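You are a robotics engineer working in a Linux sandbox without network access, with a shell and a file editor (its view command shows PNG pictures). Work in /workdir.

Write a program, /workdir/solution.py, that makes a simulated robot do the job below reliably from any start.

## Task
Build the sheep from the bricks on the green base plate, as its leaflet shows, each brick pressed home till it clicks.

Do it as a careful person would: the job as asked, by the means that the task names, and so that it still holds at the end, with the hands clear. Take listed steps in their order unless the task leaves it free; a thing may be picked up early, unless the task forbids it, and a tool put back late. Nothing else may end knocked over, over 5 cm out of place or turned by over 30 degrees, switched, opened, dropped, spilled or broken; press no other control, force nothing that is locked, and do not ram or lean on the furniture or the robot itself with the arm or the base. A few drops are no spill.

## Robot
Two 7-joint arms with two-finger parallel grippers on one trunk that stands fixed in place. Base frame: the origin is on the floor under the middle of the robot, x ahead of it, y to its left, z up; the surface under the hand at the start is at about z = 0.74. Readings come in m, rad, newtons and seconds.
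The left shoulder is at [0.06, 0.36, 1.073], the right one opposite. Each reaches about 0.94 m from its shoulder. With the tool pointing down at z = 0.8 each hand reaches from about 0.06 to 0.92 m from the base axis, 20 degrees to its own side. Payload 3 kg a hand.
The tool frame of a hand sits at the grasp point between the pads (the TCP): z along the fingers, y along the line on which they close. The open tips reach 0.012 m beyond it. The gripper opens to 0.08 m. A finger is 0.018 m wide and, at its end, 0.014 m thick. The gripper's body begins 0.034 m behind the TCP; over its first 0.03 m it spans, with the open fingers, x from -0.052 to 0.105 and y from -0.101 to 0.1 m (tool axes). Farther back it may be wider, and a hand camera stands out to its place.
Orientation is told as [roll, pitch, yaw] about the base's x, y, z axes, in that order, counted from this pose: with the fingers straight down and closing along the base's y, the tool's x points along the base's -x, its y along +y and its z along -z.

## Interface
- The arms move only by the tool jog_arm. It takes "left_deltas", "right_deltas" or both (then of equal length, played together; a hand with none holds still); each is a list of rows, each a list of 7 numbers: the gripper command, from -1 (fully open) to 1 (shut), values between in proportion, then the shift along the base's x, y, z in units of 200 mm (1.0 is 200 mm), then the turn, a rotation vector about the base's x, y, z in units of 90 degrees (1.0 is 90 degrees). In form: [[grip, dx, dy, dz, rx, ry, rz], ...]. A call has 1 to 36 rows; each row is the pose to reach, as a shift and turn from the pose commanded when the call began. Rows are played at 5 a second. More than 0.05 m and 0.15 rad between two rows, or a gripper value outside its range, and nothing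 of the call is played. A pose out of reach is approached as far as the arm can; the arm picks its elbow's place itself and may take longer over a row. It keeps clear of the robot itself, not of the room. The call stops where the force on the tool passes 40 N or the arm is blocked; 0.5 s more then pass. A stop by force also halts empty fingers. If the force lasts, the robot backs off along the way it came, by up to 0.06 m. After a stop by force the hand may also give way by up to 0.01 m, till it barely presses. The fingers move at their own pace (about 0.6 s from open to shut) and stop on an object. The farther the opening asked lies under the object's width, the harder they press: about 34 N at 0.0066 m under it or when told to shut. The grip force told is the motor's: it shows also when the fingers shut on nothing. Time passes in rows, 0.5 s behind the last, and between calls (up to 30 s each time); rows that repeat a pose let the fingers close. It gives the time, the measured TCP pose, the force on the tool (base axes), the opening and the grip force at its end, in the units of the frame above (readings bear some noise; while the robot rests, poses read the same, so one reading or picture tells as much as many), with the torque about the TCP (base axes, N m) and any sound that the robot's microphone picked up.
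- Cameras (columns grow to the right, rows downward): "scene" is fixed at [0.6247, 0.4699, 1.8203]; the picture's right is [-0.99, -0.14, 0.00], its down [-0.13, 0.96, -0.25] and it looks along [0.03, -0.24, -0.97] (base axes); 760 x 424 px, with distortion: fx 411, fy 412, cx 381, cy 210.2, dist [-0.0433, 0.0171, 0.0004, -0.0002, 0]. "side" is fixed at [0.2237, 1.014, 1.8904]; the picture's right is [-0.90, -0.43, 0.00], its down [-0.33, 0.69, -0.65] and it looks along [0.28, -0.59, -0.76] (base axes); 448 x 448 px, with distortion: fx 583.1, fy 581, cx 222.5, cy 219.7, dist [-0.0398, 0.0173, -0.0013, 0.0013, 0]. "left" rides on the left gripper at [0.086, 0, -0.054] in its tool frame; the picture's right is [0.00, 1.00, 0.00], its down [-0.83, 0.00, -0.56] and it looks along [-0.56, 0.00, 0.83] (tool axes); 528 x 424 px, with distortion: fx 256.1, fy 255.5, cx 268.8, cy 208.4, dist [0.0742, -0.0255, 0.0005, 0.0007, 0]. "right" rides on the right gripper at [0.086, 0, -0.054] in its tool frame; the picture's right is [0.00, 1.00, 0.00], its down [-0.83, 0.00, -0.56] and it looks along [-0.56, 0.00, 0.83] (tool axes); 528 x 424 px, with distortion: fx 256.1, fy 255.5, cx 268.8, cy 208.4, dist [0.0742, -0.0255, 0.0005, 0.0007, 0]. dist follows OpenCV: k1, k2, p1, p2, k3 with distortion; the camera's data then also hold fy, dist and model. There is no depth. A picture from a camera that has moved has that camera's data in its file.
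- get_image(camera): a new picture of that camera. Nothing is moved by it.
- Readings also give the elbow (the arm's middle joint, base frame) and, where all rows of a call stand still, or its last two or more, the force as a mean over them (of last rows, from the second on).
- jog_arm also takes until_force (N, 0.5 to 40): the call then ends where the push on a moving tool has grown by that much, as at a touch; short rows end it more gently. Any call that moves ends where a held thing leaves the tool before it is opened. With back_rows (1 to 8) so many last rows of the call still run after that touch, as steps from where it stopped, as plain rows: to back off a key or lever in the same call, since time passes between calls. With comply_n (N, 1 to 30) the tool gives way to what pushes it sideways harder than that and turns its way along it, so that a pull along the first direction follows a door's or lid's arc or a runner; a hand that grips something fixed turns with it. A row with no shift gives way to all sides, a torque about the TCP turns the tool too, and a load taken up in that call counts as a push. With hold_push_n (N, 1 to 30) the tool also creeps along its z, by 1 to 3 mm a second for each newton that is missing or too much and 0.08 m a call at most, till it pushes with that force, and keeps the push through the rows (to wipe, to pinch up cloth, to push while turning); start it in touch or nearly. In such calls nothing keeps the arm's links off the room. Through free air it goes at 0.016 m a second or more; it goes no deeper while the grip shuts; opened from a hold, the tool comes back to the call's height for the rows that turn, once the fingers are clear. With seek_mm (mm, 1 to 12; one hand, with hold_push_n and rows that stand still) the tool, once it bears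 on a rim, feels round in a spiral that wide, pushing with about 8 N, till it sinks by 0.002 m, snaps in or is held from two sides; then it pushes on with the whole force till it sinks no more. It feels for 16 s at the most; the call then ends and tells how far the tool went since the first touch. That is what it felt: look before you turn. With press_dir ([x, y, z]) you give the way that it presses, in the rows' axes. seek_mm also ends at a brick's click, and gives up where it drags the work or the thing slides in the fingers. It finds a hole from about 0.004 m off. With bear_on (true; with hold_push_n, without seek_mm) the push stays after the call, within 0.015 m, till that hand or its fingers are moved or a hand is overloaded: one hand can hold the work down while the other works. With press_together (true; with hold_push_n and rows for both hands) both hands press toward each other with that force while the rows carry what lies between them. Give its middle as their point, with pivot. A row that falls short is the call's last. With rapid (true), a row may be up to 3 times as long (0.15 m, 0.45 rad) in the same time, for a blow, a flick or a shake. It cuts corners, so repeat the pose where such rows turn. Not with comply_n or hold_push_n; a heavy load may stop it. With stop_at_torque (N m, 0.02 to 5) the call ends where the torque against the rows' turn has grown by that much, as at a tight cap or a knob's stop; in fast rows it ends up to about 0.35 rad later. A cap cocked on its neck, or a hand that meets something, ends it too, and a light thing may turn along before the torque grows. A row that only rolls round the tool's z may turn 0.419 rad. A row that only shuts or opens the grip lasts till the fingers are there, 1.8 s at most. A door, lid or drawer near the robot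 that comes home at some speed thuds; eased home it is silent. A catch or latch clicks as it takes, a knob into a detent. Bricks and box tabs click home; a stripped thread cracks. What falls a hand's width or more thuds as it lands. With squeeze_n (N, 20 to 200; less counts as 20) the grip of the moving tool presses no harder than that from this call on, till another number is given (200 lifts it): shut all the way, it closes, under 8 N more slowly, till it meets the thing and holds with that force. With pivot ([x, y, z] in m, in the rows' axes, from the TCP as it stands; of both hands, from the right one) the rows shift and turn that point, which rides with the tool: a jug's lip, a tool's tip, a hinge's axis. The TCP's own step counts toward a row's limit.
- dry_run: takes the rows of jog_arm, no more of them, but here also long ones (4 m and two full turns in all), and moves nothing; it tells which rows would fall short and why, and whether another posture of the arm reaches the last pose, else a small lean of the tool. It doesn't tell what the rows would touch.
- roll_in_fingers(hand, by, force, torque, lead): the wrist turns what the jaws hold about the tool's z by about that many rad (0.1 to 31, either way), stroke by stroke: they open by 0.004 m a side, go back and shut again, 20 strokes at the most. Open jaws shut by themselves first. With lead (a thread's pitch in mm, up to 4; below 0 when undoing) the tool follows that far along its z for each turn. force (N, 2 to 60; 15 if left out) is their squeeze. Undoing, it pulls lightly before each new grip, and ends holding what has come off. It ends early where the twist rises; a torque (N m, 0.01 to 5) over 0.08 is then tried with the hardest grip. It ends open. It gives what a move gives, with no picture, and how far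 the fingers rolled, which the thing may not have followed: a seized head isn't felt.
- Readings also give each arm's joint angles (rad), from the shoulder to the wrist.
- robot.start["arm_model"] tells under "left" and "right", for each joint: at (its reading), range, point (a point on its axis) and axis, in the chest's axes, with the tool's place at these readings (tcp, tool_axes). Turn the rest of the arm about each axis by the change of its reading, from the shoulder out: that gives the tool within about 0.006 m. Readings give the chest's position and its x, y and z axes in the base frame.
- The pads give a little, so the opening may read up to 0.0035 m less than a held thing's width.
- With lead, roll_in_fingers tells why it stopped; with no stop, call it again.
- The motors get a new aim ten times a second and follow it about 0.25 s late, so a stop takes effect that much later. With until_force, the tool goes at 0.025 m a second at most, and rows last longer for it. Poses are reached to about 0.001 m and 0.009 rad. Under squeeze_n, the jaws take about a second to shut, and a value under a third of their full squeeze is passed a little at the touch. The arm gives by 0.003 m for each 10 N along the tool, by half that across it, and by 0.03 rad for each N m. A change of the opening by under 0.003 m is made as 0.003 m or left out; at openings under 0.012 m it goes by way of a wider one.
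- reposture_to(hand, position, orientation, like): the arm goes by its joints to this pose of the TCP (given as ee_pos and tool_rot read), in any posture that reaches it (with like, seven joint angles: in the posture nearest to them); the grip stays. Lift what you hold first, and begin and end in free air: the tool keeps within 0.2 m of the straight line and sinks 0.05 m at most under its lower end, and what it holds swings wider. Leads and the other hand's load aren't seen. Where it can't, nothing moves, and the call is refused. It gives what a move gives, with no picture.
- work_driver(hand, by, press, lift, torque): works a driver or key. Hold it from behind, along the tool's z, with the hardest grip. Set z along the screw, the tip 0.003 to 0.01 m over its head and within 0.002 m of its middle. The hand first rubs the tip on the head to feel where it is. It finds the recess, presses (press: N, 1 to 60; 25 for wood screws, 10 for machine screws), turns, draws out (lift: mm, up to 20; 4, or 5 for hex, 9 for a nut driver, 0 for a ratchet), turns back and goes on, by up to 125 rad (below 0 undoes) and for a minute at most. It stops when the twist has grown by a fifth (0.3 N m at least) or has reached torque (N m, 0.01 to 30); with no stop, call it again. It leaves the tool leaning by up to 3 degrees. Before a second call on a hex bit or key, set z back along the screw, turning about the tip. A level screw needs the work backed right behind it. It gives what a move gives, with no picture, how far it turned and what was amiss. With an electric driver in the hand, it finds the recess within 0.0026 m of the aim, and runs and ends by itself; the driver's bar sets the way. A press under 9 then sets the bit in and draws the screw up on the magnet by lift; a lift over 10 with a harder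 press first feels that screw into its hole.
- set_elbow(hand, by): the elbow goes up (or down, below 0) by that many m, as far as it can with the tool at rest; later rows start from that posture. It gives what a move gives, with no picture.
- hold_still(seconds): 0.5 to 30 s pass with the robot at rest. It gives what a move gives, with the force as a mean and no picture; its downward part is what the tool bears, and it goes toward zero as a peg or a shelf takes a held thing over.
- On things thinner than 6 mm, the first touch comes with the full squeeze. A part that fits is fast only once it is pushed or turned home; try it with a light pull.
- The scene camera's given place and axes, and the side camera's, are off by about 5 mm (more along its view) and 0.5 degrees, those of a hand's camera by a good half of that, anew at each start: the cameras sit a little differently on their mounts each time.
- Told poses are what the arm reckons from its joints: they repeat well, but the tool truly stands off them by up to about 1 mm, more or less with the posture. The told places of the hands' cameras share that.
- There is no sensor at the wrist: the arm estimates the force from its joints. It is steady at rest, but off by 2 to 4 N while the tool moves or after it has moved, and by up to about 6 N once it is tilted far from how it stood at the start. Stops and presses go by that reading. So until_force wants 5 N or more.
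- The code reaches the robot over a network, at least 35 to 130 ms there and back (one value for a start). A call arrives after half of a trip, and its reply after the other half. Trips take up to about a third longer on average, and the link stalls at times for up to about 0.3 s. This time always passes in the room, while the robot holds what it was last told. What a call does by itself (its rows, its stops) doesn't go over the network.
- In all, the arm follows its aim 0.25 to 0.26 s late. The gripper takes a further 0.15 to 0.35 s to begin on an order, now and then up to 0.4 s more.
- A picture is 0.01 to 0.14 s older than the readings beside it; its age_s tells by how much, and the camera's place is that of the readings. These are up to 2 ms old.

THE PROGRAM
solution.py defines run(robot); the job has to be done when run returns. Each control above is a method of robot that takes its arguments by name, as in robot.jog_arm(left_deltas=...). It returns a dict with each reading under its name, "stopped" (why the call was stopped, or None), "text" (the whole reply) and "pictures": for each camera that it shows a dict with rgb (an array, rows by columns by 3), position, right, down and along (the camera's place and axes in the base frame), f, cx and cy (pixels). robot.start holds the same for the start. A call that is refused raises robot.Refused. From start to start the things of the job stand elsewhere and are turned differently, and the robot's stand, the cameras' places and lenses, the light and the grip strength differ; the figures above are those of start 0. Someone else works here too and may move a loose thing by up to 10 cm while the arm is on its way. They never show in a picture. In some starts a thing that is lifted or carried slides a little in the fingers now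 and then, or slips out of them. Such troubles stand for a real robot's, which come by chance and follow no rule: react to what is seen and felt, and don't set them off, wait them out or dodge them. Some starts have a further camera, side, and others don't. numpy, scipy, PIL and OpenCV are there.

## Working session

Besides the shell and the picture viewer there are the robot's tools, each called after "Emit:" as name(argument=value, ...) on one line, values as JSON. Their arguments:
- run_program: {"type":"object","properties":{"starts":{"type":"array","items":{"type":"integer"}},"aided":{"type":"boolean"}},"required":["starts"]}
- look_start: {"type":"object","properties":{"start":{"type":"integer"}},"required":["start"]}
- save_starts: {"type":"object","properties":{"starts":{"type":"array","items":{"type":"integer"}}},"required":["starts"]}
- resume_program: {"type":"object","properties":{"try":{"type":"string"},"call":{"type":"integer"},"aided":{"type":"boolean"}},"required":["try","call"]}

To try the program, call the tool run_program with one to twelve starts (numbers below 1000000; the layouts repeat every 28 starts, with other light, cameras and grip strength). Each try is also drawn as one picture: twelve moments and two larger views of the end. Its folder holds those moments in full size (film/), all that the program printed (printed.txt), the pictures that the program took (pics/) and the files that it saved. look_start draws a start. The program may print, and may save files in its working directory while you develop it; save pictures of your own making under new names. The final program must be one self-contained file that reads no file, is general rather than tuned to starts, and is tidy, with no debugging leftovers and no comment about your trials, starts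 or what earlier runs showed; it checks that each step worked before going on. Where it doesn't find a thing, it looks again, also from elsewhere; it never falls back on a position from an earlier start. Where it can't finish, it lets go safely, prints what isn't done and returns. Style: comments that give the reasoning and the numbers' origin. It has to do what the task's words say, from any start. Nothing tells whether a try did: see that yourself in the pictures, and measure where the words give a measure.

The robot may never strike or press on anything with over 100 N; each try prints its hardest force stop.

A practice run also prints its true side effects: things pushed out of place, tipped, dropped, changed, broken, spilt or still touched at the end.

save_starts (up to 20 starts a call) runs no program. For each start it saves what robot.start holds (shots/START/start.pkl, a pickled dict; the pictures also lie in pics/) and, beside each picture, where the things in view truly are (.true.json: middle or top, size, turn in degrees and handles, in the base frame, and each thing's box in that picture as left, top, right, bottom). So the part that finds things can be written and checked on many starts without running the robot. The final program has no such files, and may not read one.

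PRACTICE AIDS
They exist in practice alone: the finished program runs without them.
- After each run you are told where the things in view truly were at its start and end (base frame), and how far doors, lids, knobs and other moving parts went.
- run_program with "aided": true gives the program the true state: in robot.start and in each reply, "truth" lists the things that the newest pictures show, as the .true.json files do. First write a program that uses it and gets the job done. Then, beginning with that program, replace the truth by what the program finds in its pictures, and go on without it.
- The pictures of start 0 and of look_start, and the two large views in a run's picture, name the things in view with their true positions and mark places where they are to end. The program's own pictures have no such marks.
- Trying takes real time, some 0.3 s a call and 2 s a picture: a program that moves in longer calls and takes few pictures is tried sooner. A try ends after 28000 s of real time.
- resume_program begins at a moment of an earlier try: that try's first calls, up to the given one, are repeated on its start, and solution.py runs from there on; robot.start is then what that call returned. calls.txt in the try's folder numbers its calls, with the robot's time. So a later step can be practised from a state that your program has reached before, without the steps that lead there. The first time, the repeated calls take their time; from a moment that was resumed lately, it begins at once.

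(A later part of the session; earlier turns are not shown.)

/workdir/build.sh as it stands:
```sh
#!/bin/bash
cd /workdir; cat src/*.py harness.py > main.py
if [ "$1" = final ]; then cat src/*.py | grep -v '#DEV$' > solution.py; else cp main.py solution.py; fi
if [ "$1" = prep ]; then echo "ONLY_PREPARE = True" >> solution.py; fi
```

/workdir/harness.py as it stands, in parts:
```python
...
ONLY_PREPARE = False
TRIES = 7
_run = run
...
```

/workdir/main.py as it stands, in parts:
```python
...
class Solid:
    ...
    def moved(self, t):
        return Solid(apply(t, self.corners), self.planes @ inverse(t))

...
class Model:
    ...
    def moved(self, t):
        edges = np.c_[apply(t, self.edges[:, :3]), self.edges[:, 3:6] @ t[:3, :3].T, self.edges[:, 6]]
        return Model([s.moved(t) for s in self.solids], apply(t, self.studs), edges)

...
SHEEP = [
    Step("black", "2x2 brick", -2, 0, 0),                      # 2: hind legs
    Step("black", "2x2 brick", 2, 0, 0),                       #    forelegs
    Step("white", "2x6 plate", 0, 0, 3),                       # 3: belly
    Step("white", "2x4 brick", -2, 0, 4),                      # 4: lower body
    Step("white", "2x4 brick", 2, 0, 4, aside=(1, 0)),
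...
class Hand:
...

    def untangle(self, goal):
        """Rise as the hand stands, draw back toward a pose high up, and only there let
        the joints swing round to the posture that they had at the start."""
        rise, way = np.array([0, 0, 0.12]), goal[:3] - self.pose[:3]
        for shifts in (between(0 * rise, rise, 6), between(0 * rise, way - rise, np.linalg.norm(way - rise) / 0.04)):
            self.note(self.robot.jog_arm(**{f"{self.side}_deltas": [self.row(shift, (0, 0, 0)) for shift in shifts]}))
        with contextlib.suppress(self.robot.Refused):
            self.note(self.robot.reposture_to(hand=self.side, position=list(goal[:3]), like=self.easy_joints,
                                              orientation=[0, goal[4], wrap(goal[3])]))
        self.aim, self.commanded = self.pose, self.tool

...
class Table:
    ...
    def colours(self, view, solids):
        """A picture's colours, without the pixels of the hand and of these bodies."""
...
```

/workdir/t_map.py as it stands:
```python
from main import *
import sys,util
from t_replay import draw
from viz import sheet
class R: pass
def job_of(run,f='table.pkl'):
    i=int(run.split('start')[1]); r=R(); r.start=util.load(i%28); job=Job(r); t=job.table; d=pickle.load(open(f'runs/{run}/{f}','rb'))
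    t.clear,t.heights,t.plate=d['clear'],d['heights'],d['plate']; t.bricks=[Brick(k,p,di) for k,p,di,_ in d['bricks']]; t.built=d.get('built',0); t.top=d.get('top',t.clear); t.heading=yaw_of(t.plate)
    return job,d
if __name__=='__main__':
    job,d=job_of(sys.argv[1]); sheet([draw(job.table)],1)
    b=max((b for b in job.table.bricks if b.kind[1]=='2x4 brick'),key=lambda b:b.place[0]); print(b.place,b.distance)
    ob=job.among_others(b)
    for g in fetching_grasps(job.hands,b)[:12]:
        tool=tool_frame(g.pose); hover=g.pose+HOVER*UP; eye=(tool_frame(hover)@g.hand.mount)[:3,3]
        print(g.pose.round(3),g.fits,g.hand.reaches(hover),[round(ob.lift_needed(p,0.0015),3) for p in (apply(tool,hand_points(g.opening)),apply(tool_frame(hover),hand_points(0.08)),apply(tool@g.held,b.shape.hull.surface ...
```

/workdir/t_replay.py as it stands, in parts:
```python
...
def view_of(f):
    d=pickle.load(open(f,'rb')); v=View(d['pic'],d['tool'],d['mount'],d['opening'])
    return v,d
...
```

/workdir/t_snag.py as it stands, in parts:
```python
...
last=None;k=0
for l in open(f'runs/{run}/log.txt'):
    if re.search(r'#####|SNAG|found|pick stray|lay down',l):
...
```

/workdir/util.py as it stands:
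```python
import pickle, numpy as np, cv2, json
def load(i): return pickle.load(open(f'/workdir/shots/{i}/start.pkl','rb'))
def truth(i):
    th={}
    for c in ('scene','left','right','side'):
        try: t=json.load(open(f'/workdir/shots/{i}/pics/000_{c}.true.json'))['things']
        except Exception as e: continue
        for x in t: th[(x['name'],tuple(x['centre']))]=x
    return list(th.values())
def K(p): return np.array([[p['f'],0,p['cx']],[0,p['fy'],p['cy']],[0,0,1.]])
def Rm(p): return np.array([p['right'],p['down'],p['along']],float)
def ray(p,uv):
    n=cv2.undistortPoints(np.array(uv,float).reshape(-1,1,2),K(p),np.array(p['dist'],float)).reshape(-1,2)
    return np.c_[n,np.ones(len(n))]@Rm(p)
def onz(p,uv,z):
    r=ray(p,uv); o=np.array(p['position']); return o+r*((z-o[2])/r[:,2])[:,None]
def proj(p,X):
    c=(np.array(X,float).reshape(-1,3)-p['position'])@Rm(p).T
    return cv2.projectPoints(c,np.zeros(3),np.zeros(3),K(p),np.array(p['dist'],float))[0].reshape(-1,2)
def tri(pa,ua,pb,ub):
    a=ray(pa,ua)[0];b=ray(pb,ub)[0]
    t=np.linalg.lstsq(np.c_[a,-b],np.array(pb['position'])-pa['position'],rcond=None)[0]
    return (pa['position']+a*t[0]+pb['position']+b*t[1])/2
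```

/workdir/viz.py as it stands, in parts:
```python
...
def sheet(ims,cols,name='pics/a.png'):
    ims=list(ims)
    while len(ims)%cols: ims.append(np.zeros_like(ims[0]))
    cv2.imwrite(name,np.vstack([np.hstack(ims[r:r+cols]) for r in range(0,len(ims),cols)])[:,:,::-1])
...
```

```bash
cd /workdir && sed -i 's/^TRIES = 7/TRIES = 12/' harness.py && ./build.sh && cat > digest.py <<'EOF'
# one-line-per-event digest of runs: digest.py 025
import sys,glob,re
for d in sorted(glob.glob(f'runs/{sys.argv[1]}*'),key=lambda d:int(d.split('start')[1])):
    L=open(d+'/log.txt').read().splitlines(); step=''; ev=[]; overs=0; first=0; n=0
    for l in L:
        m=l.split('] ',1)[-1]
        if m.startswith('====='): step=m.split()[1]
        if m.startswith('over'): overs+=1
        if m.startswith('confirm'): n+=1
        if m.startswith('SNAG'): ev.append(f'{step}:{m[5:].replace("the ","").replace("arm stopped: ","")[:46]}@{l[1:].split()[0]}')
        if m.startswith('found'): ev.append('found('+('stray ' if 'True' in m else '')+m.split('TRUE')[-1].strip()[-16:].split(']')[-1].strip()+')')
        if m.startswith('tamp'): ev.append(f'{step}:tamp'+m.split()[1][0])
        if m.startswith('caught') and float(m.split()[1])>0.5: ev.append(f'{step}:caught')
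        if m.startswith('untangle'): ev.append('untangle')
        if m.startswith('#####'): ev.append('\n   '+m[6:40] if 'drop' in m else m[6:60])
        if 'Error' in l: ev.append('CRASH '+l[:80])
    print(d[9:],L[-1].split('] ')[-1],L[-1].split()[0][1:],'calls; presses',overs,'/',n,'|','; '.join(ev))
EOF
```

```text
(no output)
```

Emit:
run_program(starts=[31,35,39,42,44,47,50,9,2,4,29,15], aided=true)

```text
start 31: the program ran to its end; ended at 409 s after 300 calls; force stops 0; side effects: none; picture: runs/025_start31/film.png
truly, at the start (base frame, m): green base plate middle [0.563, 0.164, 0.745], turned -85.0 degrees; black two-by-two brick middle [0.364, 0.309, 0.752], turned 162.0 degrees; black two-by-two brick middle [0.664, 0.225, 0.752], turned -32.0 degrees; white two-by-six building plate middle [0.65, 0.331, 0.745], turned -80.0 degrees; white two-by-four brick middle [0.598, 0.439, 0.752], turned -59.0 degrees; white two-by-four brick middle [0.756, 0.608, 0.752], turned 147.0 degrees; white two-by-four brick middle [0.625, -0.047, 0.752], turned -1.0 degrees; white two-by-two sloped brick middle [0.42, 0.393, 0.752], turned -10.0 degrees; white two-by-two brick middle [0.883, -0.044, 0.752], turned 25.0 degrees; white two-by-four building plate middle [0.575, 0.546, 0.745], turned -153.0 degrees; red two-by-two building plate middle [0.392, 0.046, 0.745], turned 89.0 degrees; black two-by-three brick middle [0.527, -0.051, 0.752], turned -157.0 degrees; black one-by-four building plate middle [0.717, 0.521, 0.745], turned -10.0 degrees; black two-by-two sloped brick middle [0.665, 0.156, 0.752], turned -94.0 degrees; white one-by-two brick middle [0.496, 0.399, 0.752], turned 97.0 degrees; yellow round brick middle [0.458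, 0.207, 0.752], turned -16.0 degrees
truly, at the end (base frame, m): green base plate middle [0.564, 0.163, 0.745], turned -85.0 degrees; black two-by-two brick middle [0.567, 0.131, 0.758], turned -175.0 degrees; black two-by-two brick middle [0.561, 0.194, 0.758], turned 5.0 degrees; white two-by-six building plate middle [0.564, 0.163, 0.771], turned -85.0 degrees; white two-by-four brick middle [0.567, 0.131, 0.784], turned -85.0 degrees; white two-by-four brick middle [0.564, 0.163, 0.803], turned 95.0 degrees; white two-by-four brick middle [0.561, 0.194, 0.784], turned 95.0 degrees; white two-by-two sloped brick middle [0.56, 0.21, 0.803], turned 95.0 degrees; white two-by-two brick middle [0.883, -0.044, 0.752], turned 25.0 degrees; white two-by-four building plate middle [0.575, 0.546, 0.745], turned -153.0 degrees; red two-by-two building plate middle [0.392, 0.046, 0.745], turned 89.0 degrees; black two-by-three brick middle [0.527, -0.051, 0.752], turned -157.0 degrees; black one-by-four building plate middle [0.717, 0.521, 0.745], turned -10.0 degrees; black two-by-two sloped brick middle [0.679, 0.139, 0.752], turned -154.0 degrees; white one-by-two brick middle [0.496, 0.399, 0.752], turned 97.0 degrees; yellow round brick middle [0.458, 0.207, 0.752], turned -16.0 degrees
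Giving up: the white 2x2 brick can't be got at. Not built in: white 2x2 brick, white 2x4 plate, red 2x2 plate, black 2x3 brick, black 1x4 plate, black slope, white 1x2 brick, yellow round brick

start 35: the program ran to its end; ended at 825 s after 519 calls; force stops 0; side effects: none; picture: runs/025_start35/film.png
truly, at the start (base frame, m): green base plate middle [0.548, 0.291, 0.745], turned 87.0 degrees; black two-by-two brick middle [0.439, 0.257, 0.752], turned -27.0 degrees; black two-by-two brick middle [0.677, 0.178, 0.752], turned -38.0 degrees; white two-by-six building plate middle [0.687, -0.141, 0.745], turned 179.0 degrees; white two-by-four brick middle [0.517, 0.418, 0.752], turned -25.0 degrees; white two-by-four brick middle [0.605, 0.557, 0.752], turned 162.0 degrees; white two-by-four brick middle [0.752, -0.214, 0.752], turned -30.0 degrees; white two-by-two sloped brick middle [0.736, 0.295, 0.752], turned -96.0 degrees; white two-by-two brick middle [0.593, 0.02, 0.752], turned -170.0 degrees; white two-by-four building plate middle [0.676, 0.106, 0.745], turned -138.0 degrees; red two-by-two building plate middle [0.531, 0.147, 0.745], turned 120.0 degrees; black two-by-three brick middle [0.445, 0.161, 0.752], turned -62.0 degrees; black one-by-four building plate middle [0.626, 0.294, 0.745], turned -94.0 degrees; black two-by-two sloped brick middle [0.775, -0.024, 0.752], turned -136.0 degrees; white one-by-two brick middle [0.915, 0.464, 0.752], turned -122.0 degrees; yellow round brick middle [0.713, -0.054, 0.752], turned 21.0 degrees
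truly, at the end (base frame, m): green base plate middle [0.543, 0.286, 0.745], turned 87.0 degrees; black two-by-two brick middle [0.544, 0.318, 0.758], turned -3.0 degrees; black two-by-two brick middle [0.541, 0.254, 0.758], turned -3.0 degrees; white two-by-six building plate middle [0.543, 0.286, 0.771], turned -93.0 degrees; white two-by-four brick middle [0.544, 0.318, 0.784], turned 87.0 degrees; white two-by-four brick middle [0.541, 0.254, 0.784], turned 87.0 degrees; white two-by-four brick middle [0.543, 0.286, 0.803], turned 87.0 degrees; white two-by-two sloped brick middle [0.545, 0.334, 0.803], turned 87.0 degrees; white two-by-two brick middle [0.54, 0.238, 0.803], turned -93.0 degrees; white two-by-four building plate middle [0.543, 0.286, 0.816], turned -93.0 degrees; red two-by-two building plate middle [0.54, 0.238, 0.816], turned 177.0 degrees; black two-by-three brick middle [0.54, 0.23, 0.829], turned -93.0 degrees; black one-by-four building plate middle [0.541, 0.246, 0.841], turned -3.0 degrees; black two-by-two sloped brick middle [0.54, 0.222, 0.848], turned -93.0 degrees; white one-by-two brick middle [0.541, 0.246, 0.854], turned 178.0 degrees; yellow round brick middle [0.514, 0.352, 0.758], turned -3.0 degrees
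The sheep is built.

start 39: the program ran to its end; ended at 1313 s after 756 calls; force stops 0; side effects: none; picture: runs/025_start39/film.png
truly, at the start (base frame, m): green base plate middle [0.497, 0.296, 0.745], turned 90.0 degrees; black two-by-two brick middle [0.538, 0.107, 0.752], turned -131.0 degrees; black two-by-two brick middle [0.75, 0.011, 0.752], turned -129.0 degrees; white two-by-six building plate middle [0.627, 0.185, 0.745], turned 131.0 degrees; white two-by-four brick middle [0.774, 0.381, 0.752], turned -62.0 degrees; white two-by-four brick middle [0.423, 0.43, 0.752], turned -32.0 degrees; white two-by-four brick middle [0.388, 0.188, 0.752], turned -102.0 degrees; white two-by-two sloped brick middle [0.678, 0.278, 0.752], turned 108.0 degrees; white two-by-two brick middle [0.616, -0.075, 0.752], turned 38.0 degrees; white two-by-four building plate middle [0.68, 0.439, 0.745], turned -148.0 degrees; red two-by-two building plate middle [0.701, -0.078, 0.745], turned 169.0 degrees; black two-by-three brick middle [0.864, -0.045, 0.752], turned -28.0 degrees; black one-by-four building plate middle [0.638, 0.364, 0.745], turned 160.0 degrees; black two-by-two sloped brick middle [0.677, 0.026, 0.752], turned -168.0 degrees; white one-by-two brick middle [0.677, 0.549, 0.752], turned -60.0 degrees; yellow round brick middle [0.449, 0.026, 0.752], turned -60.0 degrees
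truly, at the end (base frame, m): green base plate middle [0.49, 0.297, 0.745], turned 91.0 degrees; black two-by-two brick middle [0.491, 0.265, 0.758], turned -89.0 degrees; black two-by-two brick middle [0.49, 0.329, 0.758], turned -89.0 degrees; white two-by-six building plate middle [0.49, 0.297, 0.771], turned 91.0 degrees; white two-by-four brick middle [0.49, 0.297, 0.803], turned -89.0 degrees; white two-by-four brick middle [0.491, 0.265, 0.784], turned -89.0 degrees; white two-by-four brick middle [0.49, 0.329, 0.784], turned -89.0 degrees; white two-by-two sloped brick middle [0.491, 0.249, 0.803], turned -89.0 degrees; white two-by-two brick middle [0.489, 0.345, 0.803], turned 91.0 degrees; white two-by-four building plate middle [0.49, 0.297, 0.816], turned -89.0 degrees; red two-by-two building plate middle [0.489, 0.345, 0.816], turned -179.0 degrees; black two-by-three brick middle [0.489, 0.353, 0.829], turned 91.0 degrees; black one-by-four building plate middle [0.489, 0.337, 0.841], turned -179.0 degrees; black two-by-two sloped brick middle [0.489, 0.361, 0.848], turned 91.0 degrees; white one-by-two brick middle [0.489, 0.337, 0.854], turned 1.0 degrees; yellow round brick middle [0.56, 0.16, 0.752], turned 91.0 degrees
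Giving up: the base plate isn't where it was. Not built in: yellow round brick

start 42: the program ran to its end; ended at 766 s after 473 calls; force stops 0; side effects: none; picture: runs/025_start42/film.png
truly, at the start (base frame, m): green base plate middle [0.521, 0.252, 0.745], turned 104.0 degrees; black two-by-two brick middle [0.812, 0.517, 0.752], turned 112.0 degrees; black two-by-two brick middle [0.719, 0.245, 0.752], turned 40.0 degrees; white two-by-six building plate middle [0.722, 0.141, 0.745], turned -140.0 degrees; white two-by-four brick middle [0.715, 0.352, 0.752], turned 175.0 degrees; white two-by-four brick middle [0.762, 0.627, 0.752], turned -140.0 degrees; white two-by-four brick middle [0.792, 0.279, 0.752], turned -2.0 degrees; white two-by-two sloped brick middle [0.874, 0.134, 0.752], turned 86.0 degrees; white two-by-two brick middle [0.653, 0.013, 0.752], turned 10.0 degrees; white two-by-four building plate middle [0.792, 0.423, 0.745], turned 117.0 degrees; red two-by-two building plate middle [0.532, 0.117, 0.745], turned 106.0 degrees; black two-by-three brick middle [0.793, -0.032, 0.752], turned 110.0 degrees; black one-by-four building plate middle [0.69, 0.437, 0.745], turned 120.0 degrees; black two-by-two sloped brick middle [0.569, -0.04, 0.752], turned -166.0 degrees; white one-by-two brick middle [0.62, 0.454, 0.752], turned -180.0 degrees; yellow round brick middle [0.66, 0.244, 0.752], turned -168.0 degrees
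truly, at the end (base frame, m): green base plate middle [0.519, 0.254, 0.745], turned 103.0 degrees; black two-by-two brick middle [0.512, 0.285, 0.758], turned 103.0 degrees; black two-by-two brick middle [0.526, 0.223, 0.758], turned 13.0 degrees; white two-by-six building plate middle [0.519, 0.254, 0.771], turned -77.0 degrees; white two-by-four brick middle [0.526, 0.223, 0.784], turned 103.0 degrees; white two-by-four brick middle [0.519, 0.254, 0.803], turned 103.0 degrees; white two-by-four brick middle [0.512, 0.285, 0.784], turned -77.0 degrees; white two-by-two sloped brick middle [0.53, 0.208, 0.803], turned -77.0 degrees; white two-by-two brick middle [0.508, 0.301, 0.803], turned 13.0 degrees; white two-by-four building plate middle [0.519, 0.254, 0.816], turned 103.0 degrees; red two-by-two building plate middle [0.508, 0.301, 0.816], turned -167.0 degrees; black two-by-three brick middle [0.506, 0.309, 0.829], turned -77.0 degrees; black one-by-four building plate middle [0.51, 0.293, 0.841], turned -167.0 degrees; black two-by-two sloped brick middle [0.504, 0.317, 0.848], turned 103.0 degrees; white one-by-two brick middle [0.509, 0.293, 0.854], turned -167.0 degrees; yellow round brick middle [0.564, 0.199, 0.758], turned 103.0 degrees
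The sheep is built.

start 44: the program ran to its end; ended at 969 s after 592 calls; force stops 1, the hardest at 40 N; side effects: none; picture: runs/025_start44/film.png
truly, at the start (base frame, m): green base plate middle [0.536, 0.222, 0.745], turned -112.0 degrees; black two-by-two brick middle [0.858, 0.37, 0.752], turned 87.0 degrees; black two-by-two brick middle [0.784, -0.119, 0.752], turned -173.0 degrees; white two-by-six building plate middle [0.737, 0.381, 0.745], turned -35.0 degrees; white two-by-four brick middle [0.861, 0.493, 0.752], turned -22.0 degrees; white two-by-four brick middle [0.528, 0.504, 0.752], turned 11.0 degrees; white two-by-four brick middle [0.695, -0.125, 0.752], turned 68.0 degrees; white two-by-two sloped brick middle [0.772, 0.508, 0.752], turned -75.0 degrees; white two-by-two brick middle [0.765, 0.12, 0.752], turned -115.0 degrees; white two-by-four building plate middle [0.631, 0.45, 0.745], turned 130.0 degrees; red two-by-two building plate middle [0.784, 0.189, 0.745], turned -57.0 degrees; black two-by-three brick middle [0.772, -0.039, 0.752], turned 87.0 degrees; black one-by-four building plate middle [0.542, 0.432, 0.745], turned 128.0 degrees; black two-by-two sloped brick middle [0.739, 0.048, 0.752], turned 119.0 degrees; white one-by-two brick middle [0.705, 0.636, 0.752], turned 50.0 degrees; yellow round brick middle [0.859, -0.13, 0.752], turned -169.0 degrees
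truly, at the end (base frame, m): green base plate middle [0.548, 0.232, 0.745], turned -113.0 degrees; black two-by-two brick middle [0.56, 0.261, 0.758], turned 157.0 degrees; black two-by-two brick middle [0.535, 0.202, 0.758], turned 157.0 degrees; white two-by-six building plate middle [0.548, 0.232, 0.771], turned -113.0 degrees; white two-by-four brick middle [0.548, 0.232, 0.803], turned -113.0 degrees; white two-by-four brick middle [0.56, 0.261, 0.784], turned -113.0 degrees; white two-by-four brick middle [0.535, 0.202, 0.784], turned 67.0 degrees; white two-by-two sloped brick middle [0.567, 0.276, 0.803], turned 67.0 degrees; white two-by-two brick middle [0.529, 0.188, 0.803], turned -113.0 degrees; white two-by-four building plate middle [0.548, 0.232, 0.816], turned 67.0 degrees; red two-by-two building plate middle [0.529, 0.188, 0.816], turned -23.0 degrees; black two-by-three brick middle [0.526, 0.18, 0.829], turned 67.0 degrees; black one-by-four building plate middle [0.532, 0.195, 0.841], turned 157.0 degrees; black two-by-two sloped brick middle [0.522, 0.173, 0.848], turned -113.0 degrees; white one-by-two brick middle [0.532, 0.195, 0.854], turned -24.0 degrees; yellow round brick middle [0.544, 0.303, 0.758], turned -113.0 degrees
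The sheep is built.

start 47: the program ran to its end; ended at 896 s after 567 calls; force stops 0; side effects: none; picture: runs/025_start47/film.png
truly, at the start (base frame, m): green base plate middle [0.682, 0.277, 0.745], turned -3.0 degrees; black two-by-two brick middle [0.818, 0.644, 0.752], turned 61.0 degrees; black two-by-two brick middle [0.589, 0.414, 0.752], turned 135.0 degrees; white two-by-six building plate middle [0.739, 0.003, 0.745], turned 120.0 degrees; white two-by-four brick middle [0.562, 0.559, 0.752], turned -63.0 degrees; white two-by-four brick middle [0.744, 0.687, 0.752], turned 53.0 degrees; white two-by-four brick middle [0.544, 0.15, 0.752], turned -180.0 degrees; white two-by-two sloped brick middle [0.552, 0.318, 0.752], turned 68.0 degrees; white two-by-two brick middle [0.741, 0.168, 0.752], turned 148.0 degrees; white two-by-four building plate middle [0.737, 0.523, 0.745], turned -172.0 degrees; red two-by-two building plate middle [0.847, -0.077, 0.745], turned 172.0 degrees; black two-by-three brick middle [0.809, 0.303, 0.752], turned -169.0 degrees; black one-by-four building plate middle [0.709, 0.405, 0.745], turned 27.0 degrees; black two-by-two sloped brick middle [0.839, 0.009, 0.752], turned -65.0 degrees; white one-by-two brick middle [0.493, 0.336, 0.752], turned 110.0 degrees; yellow round brick middle [0.514, 0.238, 0.752], turned 87.0 degrees
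truly, at the end (base frame, m): green base plate middle [0.681, 0.28, 0.745], turned -4.0 degrees; black two-by-two brick middle [0.713, 0.277, 0.758], turned -4.0 degrees; black two-by-two brick middle [0.649, 0.282, 0.758], turned 86.0 degrees; white two-by-six building plate middle [0.681, 0.28, 0.771], turned 176.0 degrees; white two-by-four brick middle [0.681, 0.28, 0.803], turned -4.0 degrees; white two-by-four brick middle [0.713, 0.277, 0.784], turned -4.0 degrees; white two-by-four brick middle [0.649, 0.282, 0.784], turned 176.0 degrees; white two-by-two sloped brick middle [0.633, 0.283, 0.803], turned 176.0 degrees; white two-by-two brick middle [0.729, 0.276, 0.803], turned 176.0 degrees; white two-by-four building plate middle [0.681, 0.28, 0.816], turned 176.0 degrees; red two-by-two building plate middle [0.729, 0.276, 0.816], turned 176.0 degrees; black two-by-three brick middle [0.737, 0.276, 0.829], turned 176.0 degrees; black one-by-four building plate middle [0.721, 0.277, 0.841], turned 86.0 degrees; black two-by-two sloped brick middle [0.745, 0.275, 0.848], turned -4.0 degrees; white one-by-two brick middle [0.721, 0.277, 0.854], turned 86.0 degrees; yellow round brick middle [0.615, 0.252, 0.758], turned 176.0 degrees
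The sheep is built.

start 50: the program ran to its end; ended at 826 s after 533 calls; force stops 0; side effects: none; picture: runs/025_start50/film.png
truly, at the start (base frame, m): green base plate middle [0.673, 0.028, 0.745], turned 102.0 degrees; black two-by-two brick middle [0.658, 0.28, 0.752], turned -54.0 degrees; black two-by-two brick middle [0.733, 0.347, 0.752], turned -83.0 degrees; white two-by-six building plate middle [0.759, 0.179, 0.745], turned 133.0 degrees; white two-by-four brick middle [0.512, 0.314, 0.752], turned -105.0 degrees; white two-by-four brick middle [0.706, 0.442, 0.752], turned -162.0 degrees; white two-by-four brick middle [0.433, 0.302, 0.752], turned -84.0 degrees; white two-by-two sloped brick middle [0.574, 0.353, 0.752], turned -107.0 degrees; white two-by-two brick middle [0.699, -0.126, 0.752], turned 85.0 degrees; white two-by-four building plate middle [0.364, 0.578, 0.745], turned 67.0 degrees; red two-by-two building plate middle [0.437, -0.003, 0.745], turned -55.0 degrees; black two-by-three brick middle [0.315, 0.267, 0.752], turned 176.0 degrees; black one-by-four building plate middle [0.396, 0.398, 0.745], turned -88.0 degrees; black two-by-two sloped brick middle [0.387, 0.221, 0.752], turned 134.0 degrees; white one-by-two brick middle [0.588, 0.223, 0.752], turned -37.0 degrees; yellow round brick middle [0.525, 0.235, 0.752], turned 101.0 degrees
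truly, at the end (base frame, m): green base plate middle [0.667, 0.03, 0.745], turned 102.0 degrees; black two-by-two brick middle [0.661, 0.062, 0.758], turned -78.0 degrees; black two-by-two brick middle [0.674, -0.001, 0.758], turned -78.0 degrees; white two-by-six building plate middle [0.667, 0.03, 0.771], turned 102.0 degrees; white two-by-four brick middle [0.661, 0.062, 0.784], turned -78.0 degrees; white two-by-four brick middle [0.667, 0.03, 0.803], turned 102.0 degrees; white two-by-four brick middle [0.674, -0.001, 0.784], turned -78.0 degrees; white two-by-two sloped brick middle [0.658, 0.077, 0.803], turned 102.0 degrees; white two-by-two brick middle [0.677, -0.017, 0.803], turned 102.0 degrees; white two-by-four building plate middle [0.667, 0.03, 0.816], turned -78.0 degrees; red two-by-two building plate middle [0.677, -0.017, 0.816], turned -78.0 degrees; black two-by-three brick middle [0.678, -0.024, 0.829], turned 102.0 degrees; black one-by-four building plate middle [0.675, -0.009, 0.841], turned -168.0 degrees; black two-by-two sloped brick middle [0.68, -0.032, 0.848], turned -78.0 degrees; white one-by-two brick middle [0.675, -0.009, 0.854], turned 12.0 degrees; yellow round brick middle [0.623, 0.087, 0.758], turned 102.0 degrees
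The sheep is built.

start 9: the program ran to its end; ended at 691 s after 447 calls; force stops 0; side effects: none; picture: runs/025_start9/film.png
truly, at the start (base frame, m): green base plate middle [0.671, 0.177, 0.745], turned -111.0 degrees; black two-by-two brick middle [0.582, 0.381, 0.752], turned -138.0 degrees; black two-by-two brick middle [0.498, 0.161, 0.752], turned -115.0 degrees; white two-by-six building plate middle [0.462, 0.058, 0.745], turned -130.0 degrees; white two-by-four brick middle [0.689, 0.385, 0.752], turned -50.0 degrees; white two-by-four brick middle [0.722, 0.501, 0.752], turned 153.0 degrees; white two-by-four brick middle [0.736, -0.049, 0.752], turned 102.0 degrees; white two-by-two sloped brick middle [0.821, 0.221, 0.752], turned 173.0 degrees; white two-by-two brick middle [0.562, 0.054, 0.752], turned 159.0 degrees; white two-by-four building plate middle [0.442, 0.554, 0.745], turned 112.0 degrees; red two-by-two building plate middle [0.72, -0.142, 0.745], turned 57.0 degrees; black two-by-three brick middle [0.811, 0.073, 0.752], turned -86.0 degrees; black one-by-four building plate middle [0.539, 0.287, 0.745], turned -19.0 degrees; black two-by-two sloped brick middle [0.752, 0.048, 0.752], turned 81.0 degrees; white one-by-two brick middle [0.429, 0.248, 0.752], turned -136.0 degrees; yellow round brick middle [0.561, -0.187, 0.752], turned -81.0 degrees
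truly, at the end (base frame, m): green base plate middle [0.662, 0.178, 0.745], turned -111.0 degrees; black two-by-two brick middle [0.651, 0.148, 0.758], turned 159.0 degrees; black two-by-two brick middle [0.674, 0.208, 0.758], turned -111.0 degrees; white two-by-six building plate middle [0.662, 0.178, 0.771], turned -111.0 degrees; white two-by-four brick middle [0.674, 0.208, 0.784], turned -111.0 degrees; white two-by-four brick middle [0.662, 0.178, 0.803], turned 69.0 degrees; white two-by-four brick middle [0.651, 0.148, 0.784], turned 69.0 degrees; white two-by-two sloped brick middle [0.679, 0.223, 0.803], turned 69.0 degrees; white two-by-two brick middle [0.645, 0.133, 0.803], turned 159.0 degrees; white two-by-four building plate middle [0.662, 0.178, 0.816], turned 69.0 degrees; red two-by-two building plate middle [0.645, 0.133, 0.816], turned 69.0 degrees; black two-by-three brick middle [0.642, 0.126, 0.829], turned -110.0 degrees; black one-by-four building plate middle [0.648, 0.141, 0.841], turned -20.0 degrees; black two-by-two sloped brick middle [0.639, 0.118, 0.848], turned -111.0 degrees; white one-by-two brick middle [0.648, 0.141, 0.854], turned 159.0 degrees; yellow round brick middle [0.655, 0.249, 0.758], turned -21.0 degrees
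The sheep is built.

start 2: the program ran to its end; ended at 1297 s after 758 calls; force stops 0; side effects: none; picture: runs/025_start2/film.png
truly, at the start (base frame, m): green base plate middle [0.523, 0.299, 0.745], turned 95.0 degrees; black two-by-two brick middle [0.63, 0.326, 0.752], turned 13.0 degrees; black two-by-two brick middle [0.52, 0.07, 0.752], turned -26.0 degrees; white two-by-six building plate middle [0.773, -0.08, 0.745], turned -128.0 degrees; white two-by-four brick middle [0.363, 0.345, 0.752], turned -122.0 degrees; white two-by-four brick middle [0.734, 0.375, 0.752], turned 28.0 degrees; white two-by-four brick middle [0.65, 0.247, 0.752], turned -171.0 degrees; white two-by-two sloped brick middle [0.643, 0.409, 0.752], turned -74.0 degrees; white two-by-two brick middle [0.74, 0.148, 0.752], turned 28.0 degrees; white two-by-four building plate middle [0.594, 0.546, 0.745], turned -57.0 degrees; red two-by-two building plate middle [0.546, -0.032, 0.745], turned -151.0 degrees; black two-by-three brick middle [0.75, 0.266, 0.752], turned -125.0 degrees; black one-by-four building plate middle [0.636, 0.641, 0.745], turned 69.0 degrees; black two-by-two sloped brick middle [0.633, 0.19, 0.752], turned -60.0 degrees; white one-by-two brick middle [0.476, 0.552, 0.752], turned -169.0 degrees; yellow round brick middle [0.553, 0.166, 0.752], turned 160.0 degrees
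truly, at the end (base frame, m): green base plate middle [0.52, 0.3, 0.745], turned 96.0 degrees; black two-by-two brick middle [0.523, 0.268, 0.758], turned 6.0 degrees; black two-by-two brick middle [0.517, 0.332, 0.758], turned 6.0 degrees; white two-by-six building plate middle [0.52, 0.3, 0.771], turned -84.0 degrees; white two-by-four brick middle [0.517, 0.332, 0.784], turned -84.0 degrees; white two-by-four brick middle [0.52, 0.3, 0.803], turned 96.0 degrees; white two-by-four brick middle [0.523, 0.268, 0.784], turned -84.0 degrees; white two-by-two sloped brick middle [0.525, 0.253, 0.803], turned -84.0 degrees; white two-by-two brick middle [0.515, 0.348, 0.803], turned 96.0 degrees; white two-by-four building plate middle [0.52, 0.3, 0.816], turned -84.0 degrees; red two-by-two building plate middle [0.515, 0.348, 0.816], turned -84.0 degrees; black two-by-three brick middle [0.514, 0.356, 0.829], turned 96.0 degrees; black one-by-four building plate middle [0.516, 0.34, 0.841], turned 6.0 degrees; black two-by-two sloped brick middle [0.514, 0.364, 0.848], turned 96.0 degrees; white one-by-two brick middle [0.516, 0.34, 0.854], turned -174.0 degrees; yellow round brick middle [0.641, 0.24, 0.752], turned 95.0 degrees
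Giving up: the base plate isn't where it was. Not built in: yellow round brick

start 4: the program ran to its end; ended at 742 s after 481 calls; force stops 0; side effects: none; picture: runs/025_start4/film.png
truly, at the start (base frame, m): green base plate middle [0.484, 0.036, 0.745], turned 61.0 degrees; black two-by-two brick middle [0.575, 0.373, 0.752], turned -140.0 degrees; black two-by-two brick middle [0.576, -0.187, 0.752], turned 106.0 degrees; white two-by-six building plate middle [0.663, -0.009, 0.745], turned 25.0 degrees; white two-by-four brick middle [0.514, 0.277, 0.752], turned 164.0 degrees; white two-by-four brick middle [0.662, 0.585, 0.752], turned 132.0 degrees; white two-by-four brick middle [0.779, 0.247, 0.752], turned 8.0 degrees; white two-by-two sloped brick middle [0.81, 0.391, 0.752], turned 10.0 degrees; white two-by-two brick middle [0.704, 0.214, 0.752], turned 107.0 degrees; white two-by-four building plate middle [0.647, 0.481, 0.745], turned 132.0 degrees; red two-by-two building plate middle [0.617, -0.102, 0.745], turned 38.0 degrees; black two-by-three brick middle [0.596, 0.262, 0.752], turned 153.0 degrees; black one-by-four building plate middle [0.716, 0.328, 0.745], turned -142.0 degrees; black two-by-two sloped brick middle [0.788, -0.026, 0.752], turned -167.0 degrees; white one-by-two brick middle [0.806, 0.111, 0.752], turned -178.0 degrees; yellow round brick middle [0.726, -0.187, 0.752], turned 110.0 degrees
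truly, at the end (base frame, m): green base plate middle [0.482, 0.036, 0.745], turned 61.0 degrees; black two-by-two brick middle [0.467, 0.008, 0.758], turned 151.0 degrees; black two-by-two brick middle [0.498, 0.064, 0.758], turned 152.0 degrees; white two-by-six building plate middle [0.482, 0.036, 0.771], turned 61.0 degrees; white two-by-four brick middle [0.498, 0.064, 0.784], turned 61.0 degrees; white two-by-four brick middle [0.482, 0.036, 0.803], turned 61.0 degrees; white two-by-four brick middle [0.467, 0.008, 0.784], turned 61.0 degrees; white two-by-two sloped brick middle [0.505, 0.078, 0.803], turned 61.0 degrees; white two-by-two brick middle [0.459, -0.006, 0.803], turned 62.0 degrees; white two-by-four building plate middle [0.482, 0.036, 0.816], turned 61.0 degrees; red two-by-two building plate middle [0.459, -0.006, 0.816], turned 61.0 degrees; black two-by-three brick middle [0.455, -0.013, 0.829], turned 61.0 degrees; black one-by-four building plate middle [0.463, 0.001, 0.841], turned 151.0 degrees; black two-by-two sloped brick middle [0.451, -0.02, 0.848], turned -118.0 degrees; white one-by-two brick middle [0.463, 0.001, 0.854], turned 152.0 degrees; yellow round brick middle [0.485, 0.108, 0.758], turned 151.0 degrees
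The sheep is built.

start 29: the program ran to its end; ended at 726 s after 452 calls; force stops 0; side effects: none; picture: runs/025_start29/film.png
truly, at the start (base frame, m): green base plate middle [0.492, 0.226, 0.745], turned 120.0 degrees; black two-by-two brick middle [0.632, 0.223, 0.752], turned 120.0 degrees; black two-by-two brick middle [0.699, 0.241, 0.752], turned -117.0 degrees; white two-by-six building plate middle [0.676, 0.44, 0.745], turned 19.0 degrees; white two-by-four brick middle [0.733, 0.346, 0.752], turned 14.0 degrees; white two-by-four brick middle [0.653, 0.518, 0.752], turned 139.0 degrees; white two-by-four brick middle [0.596, 0.062, 0.752], turned -89.0 degrees; white two-by-two sloped brick middle [0.85, 0.645, 0.752], turned 74.0 degrees; white two-by-two brick middle [0.75, 0.059, 0.752], turned 36.0 degrees; white two-by-four building plate middle [0.653, 0.606, 0.745], turned 114.0 degrees; red two-by-two building plate middle [0.474, 0.047, 0.745], turned 102.0 degrees; black two-by-three brick middle [0.643, 0.339, 0.752], turned 18.0 degrees; black one-by-four building plate middle [0.526, 0.456, 0.745], turned 91.0 degrees; black two-by-two sloped brick middle [0.746, 0.139, 0.752], turned 57.0 degrees; white one-by-two brick middle [0.473, 0.444, 0.752], turned 165.0 degrees; yellow round brick middle [0.873, -0.01, 0.752], turned 66.0 degrees
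truly, at the end (base frame, m): green base plate middle [0.489, 0.227, 0.745], turned 120.0 degrees; black two-by-two brick middle [0.505, 0.199, 0.758], turned 120.0 degrees; black two-by-two brick middle [0.473, 0.255, 0.758], turned -151.0 degrees; white two-by-six building plate middle [0.489, 0.227, 0.771], turned -61.0 degrees; white two-by-four brick middle [0.473, 0.255, 0.784], turned -60.0 degrees; white two-by-four brick middle [0.489, 0.227, 0.803], turned 120.0 degrees; white two-by-four brick middle [0.505, 0.199, 0.784], turned -60.0 degrees; white two-by-two sloped brick middle [0.512, 0.186, 0.803], turned -60.0 degrees; white two-by-two brick middle [0.465, 0.269, 0.803], turned 30.0 degrees; white two-by-four building plate middle [0.489, 0.227, 0.816], turned 120.0 degrees; red two-by-two building plate middle [0.465, 0.269, 0.816], turned 120.0 degrees; black two-by-three brick middle [0.461, 0.276, 0.829], turned -60.0 degrees; black one-by-four building plate middle [0.469, 0.262, 0.841], turned 30.0 degrees; black two-by-two sloped brick middle [0.457, 0.283, 0.848], turned 120.0 degrees; white one-by-two brick middle [0.469, 0.262, 0.854], turned -150.0 degrees; yellow round brick middle [0.548, 0.187, 0.758], turned 30.0 degrees
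The sheep is built.

start 15: the program ran to its end; ended at 810 s after 552 calls; force stops 0; side effects: none; picture: runs/025_start15/film.png
truly, at the start (base frame, m): green base plate middle [0.582, 0.243, 0.745], turned 90.0 degrees; black two-by-two brick middle [0.576, 0.474, 0.752], turned 158.0 degrees; black two-by-two brick middle [0.501, 0.276, 0.752], turned -159.0 degrees; white two-by-six building plate middle [0.714, 0.379, 0.745], turned 102.0 degrees; white two-by-four brick middle [0.499, 0.442, 0.752], turned -119.0 degrees; white two-by-four brick middle [0.497, 0.528, 0.752], turned 164.0 degrees; white two-by-four brick middle [0.613, 0.088, 0.752], turned -163.0 degrees; white two-by-two sloped brick middle [0.479, 0.346, 0.752], turned -60.0 degrees; white two-by-two brick middle [0.502, -0.082, 0.752], turned 100.0 degrees; white two-by-four building plate middle [0.653, 0.628, 0.745], turned 45.0 degrees; red two-by-two building plate middle [0.661, 0.008, 0.745], turned 17.0 degrees; black two-by-three brick middle [0.749, 0.189, 0.752], turned 6.0 degrees; black one-by-four building plate middle [0.658, 0.496, 0.745], turned -68.0 degrees; black two-by-two sloped brick middle [0.53, 0.109, 0.752], turned -169.0 degrees; white one-by-two brick middle [0.69, 0.202, 0.752], turned 137.0 degrees; yellow round brick middle [0.451, 0.201, 0.752], turned -50.0 degrees
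truly, at the end (base frame, m): green base plate middle [0.586, 0.31, 0.745], turned 92.0 degrees; black two-by-two brick middle [0.587, 0.278, 0.758], turned 92.0 degrees; black two-by-two brick middle [0.585, 0.342, 0.758], turned -88.0 degrees; white two-by-six building plate middle [0.586, 0.31, 0.771], turned 92.0 degrees; white two-by-four brick middle [0.585, 0.342, 0.784], turned -88.0 degrees; white two-by-four brick middle [0.587, 0.278, 0.784], turned 92.0 degrees; white two-by-four brick middle [0.586, 0.31, 0.803], turned -88.0 degrees; white two-by-two sloped brick middle [0.585, 0.358, 0.803], turned 92.0 degrees; white two-by-two brick middle [0.588, 0.262, 0.803], turned -178.0 degrees; white two-by-four building plate middle [0.586, 0.31, 0.816], turned 92.0 degrees; red two-by-two building plate middle [0.588, 0.262, 0.816], turned 92.0 degrees; black two-by-three brick middle [0.588, 0.254, 0.828], turned 92.0 degrees; black one-by-four building plate middle [0.587, 0.27, 0.841], turned -178.0 degrees; black two-by-two sloped brick middle [0.588, 0.246, 0.848], turned -88.0 degrees; white one-by-two brick middle [0.587, 0.27, 0.854], turned -178.0 degrees; yellow round brick middle [0.552, 0.373, 0.758], turned -88.0 degrees
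The sheep is built.
```

```bash
cd /workdir; python digest.py 025 | cut -c1-520; grep -A14 '===== 14' runs/025_start39/log.txt | head -16 | cut -c1-150; grep -B3 -A3 'SNAG' runs/025_start2/log.txt | grep -E '^\[[0-9]+ v[0-9]+\] plate' | head -8
```

```text
start2 END 14 real 1867 cpu 87 758 calls; presses 14 / 14 | 14:yellow round brick has gone astray@422; found(tilt 0 mine 1); 14:base plate isn't where it was@473; 14:base plate isn't where it was@500; 14:base plate isn't where it was@530; 14:base plate isn't where it was@557; 14:base plate isn't where it was@587; 14:base plate isn't where it was@614; 14:base plate isn't where it was@640; 14:base plate isn't where it was@667; 14:base plate isn't where it was@696; 14:base plate isn't where it was@723; 14:base plate i
start4 END 15 real 1008 cpu 60 481 calls; presses 15 / 15 | 1:tampT; 2:white 2x6 plate isn't where it was@111
start9 END 15 real 932 cpu 57 447 calls; presses 15 / 15 | 
start15 END 15 real 1134 cpu 67 552 calls; presses 19 / 15 | 0:base plate isn't where it was@45; 4:white 2x4 brick doesn't sit right in fingers@199
start29 END 15 real 952 cpu 56 452 calls; presses 15 / 15 | 6:white 2x4 brick isn't where it was@208
start31 END 7 real 578 cpu 46 300 calls; presses 7 / 7 | 5:tampT; 7:white 2x2 brick can't be got at@251; 7:white 2x2 brick can't be got at@255; 7:white 2x2 brick can't be got at@259; 7:white 2x2 brick can't be got at@263; 7:white 2x2 brick can't be got at@267; 7:white 2x2 brick can't be got at@271; 7:white 2x2 brick can't be got at@275; 7:white 2x2 brick can't be got at@279; 7:white 2x2 brick can't be got at@283; 7:white 2x2 brick can't be got at@287; 7:white 2x2 brick can't be got at@291; 7:white 2x2 brick can't b
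start35 END 15 real 1103 cpu 57 519 calls; presses 15 / 15 | 3:white 2x4 brick doesn't sit right in fingers@151; 12:right right hand out of reach, approached as f@397; 12:caught
start39 END 14 real 1878 cpu 84 756 calls; presses 14 / 14 | 14:base plate isn't where it was@431; 14:base plate isn't where it was@458; 14:base plate isn't where it was@485; 14:base plate isn't where it was@513; 14:base plate isn't where it was@541; 14:base plate isn't where it was@575; 14:base plate isn't where it was@601; 14:base plate isn't where it was@629; 14:base plate isn't where it was@661; 14:base plate isn't where it was@691; 14:base plate isn't where it was@717; 14:base plate isn't where it was@747
start42 END 15 real 1020 cpu 56 473 calls; presses 15 / 15 | 
start44 END 15 real 1234 cpu 66 592 calls; presses 18 / 15 | 11:tampT
start47 END 15 real 1157 cpu 62 567 calls; presses 16 / 15 | 9:red 2x2 plate has gone astray@347; found(tilt 0 mine 1); 10:no grasp will do for black 2x3 brick@394
start50 END 15 real 1107 cpu 60 533 calls; presses 17 / 15 | 
[414 v77] ===== 14 yellow round brick
[414 v77] pick yellow round brick left [ 0.448  0.025  0.761 -2.831 -0.332] opening 0.039
[419 v78] table 1 far 0 doubt 0 plate [0.49  0.297] 
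[419 v78] hover 0.7 True
[423 v78] shut off [-0.  -0.1 -0.4 -3.  -2. ] to home None F [1.2 1.6 1.9] o 0.0307 ['click']
[426 v79] held 0.59 slid 0.59 0.4 swivel 0.5 1.40 0.00 -2.10 | -0 -60 0
[426 v79] plate 0.5 0.008 0.87 0.0
[426 v79] sight 0.19 0.75 132.90 | -0 -5 5 TRUE [  0.   0. 133.] tilt 0
[431 v80] held 0.57 slid 0.59 0.4 swivel 0.59 1.40 0.00 -1.40 | 0 0 0
[431 v80] plate 0.49 0.044 0.81 0.0
[431 v80] SNAG the base plate isn't where it was
[436 v81] table 0 far 0 doubt 0 plate [0.491 0.297] 
[436 v81] lay down [ 0.6    0.32   0.76  -2.241 -0.334] 
[440 v81] laid off [ 0.2  0.   0.1  0.7 -1. ] to home None F [2.6 0.7 3.1] o 0.0307 ['click']
[442 v81] ===== 14 yellow round brick
[442 v81] pick yellow round brick left [ 0.6    0.32   0.761 -2.239 -0.332] opening 0.039
[473 v89] plate 0.44 0.106 0.68 0.0
[500 v93] plate 0.46 0.109 0.67 0.0
[530 v97] plate 0.44 0.105 0.68 0.0
[557 v101] plate 0.39 0.102 0.67 0.0
[587 v105] plate 0.42 0.106 0.67 0.0
[614 v109] plate 0.43 0.096 0.68 0.0
[640 v113] plate 0.45 0.106 0.67 0.0
[667 v117] plate 0.43 0.099 0.67 0.0
```

```bash
cd /workdir && cat t_replay.py | head -30 && cat > t_col2.py <<'EOF'
from t_map import *
from t_replay import view_of
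from viz import sheet
ims=[]
for a in sys.argv[1:]:
    run,n=a.split('/'); job,_=job_of(run); v,d=view_of(f'runs/{run}/v{int(n):03d}.pkl'); t=job.table; t.plate,t.built=d['plate'],d['built']; t.bricks=[]
    if d['load'] is not None: v.carried=[SHEEP[d['load']].shape.hull.moved(v.tool@d['held'])]
    c=t.colours(v,[]); im=v.image.clip(0,255).astype(np.uint8); m=np.zeros_like(im)+90
    for k,col in dict(green=(0,200,0),white=(255,255,255),black=(0,0,0),red=(255,0,0),yellow=(255,255,0)).items(): m[c.masks[k]]=col
    m[c.table]=(100,150,255); m[c.hidden]=(150,0,150); ims+=[im[::-1,::-1],m[::-1,::-1]]
sheet(ims,2)
EOF
python t_col2.py 025_start2/89 025_start39/80
```

```text
from main import *
import util,sys,glob,main
from viz import sheet
def view_of(f):
    d=pickle.load(open(f,'rb')); v=View(d['pic'],d['tool'],d['mount'],d['opening'])
    return v,d
def first_view(f):
    v,d=view_of(f); return View(d['pic'],d['tool'],fit_mount(v,d['opening'])[0],d['opening'])
def draw(t):
    h=(t.heights-TABLE); im=np.dstack([np.clip(h/0.3*255,0,255),(h>0)*90,t.clear*90]).astype(np.uint8); im=cv2.resize(im,None,fx=2,fy=2,interpolation=cv2.INTER_NEAREST)
    for s in t.obstacles().solids: cv2.polylines(im,[cv2.convexHull(np.int32((s.corners[:,:2]-MAP_CORNER)/CELL*2)[:,::-1].copy())],True,(255,255,255))
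    return im[::-1,::-1][:,:700]
if __name__=='__main__':
  ims=[]
  for run in sys.argv[1:]:
    t=Table(); fs=sorted(glob.glob(f'runs/{run}/v*.pkl'))[:8]; T=util.truth(int(run.split('start')[1])%28)
    for k,f in enumerate(fs): t.absorb(first_view(f) if k==0 else view_of(f)[0])
    for b in t.bricks:
        x=min(T,key=lambda x:np.linalg.norm(x['centre'][:2]-b.place[:2])); d=np.linalg.norm(x['centre'][:2]-b.place[:2])
        if d>0.004 or kind_of(x["name"])!=b.kind or b.ring<0.8: print(run,b.kind,b.place[:2].round(2),'q %.2f s %.2f'%(b.quality,b.score),round(b.distance,2),round(d,3),getattr(b,'ring',''))
    print(run,len(t.bricks)); ims.append(draw(t))
  sheet(ims,2)
```

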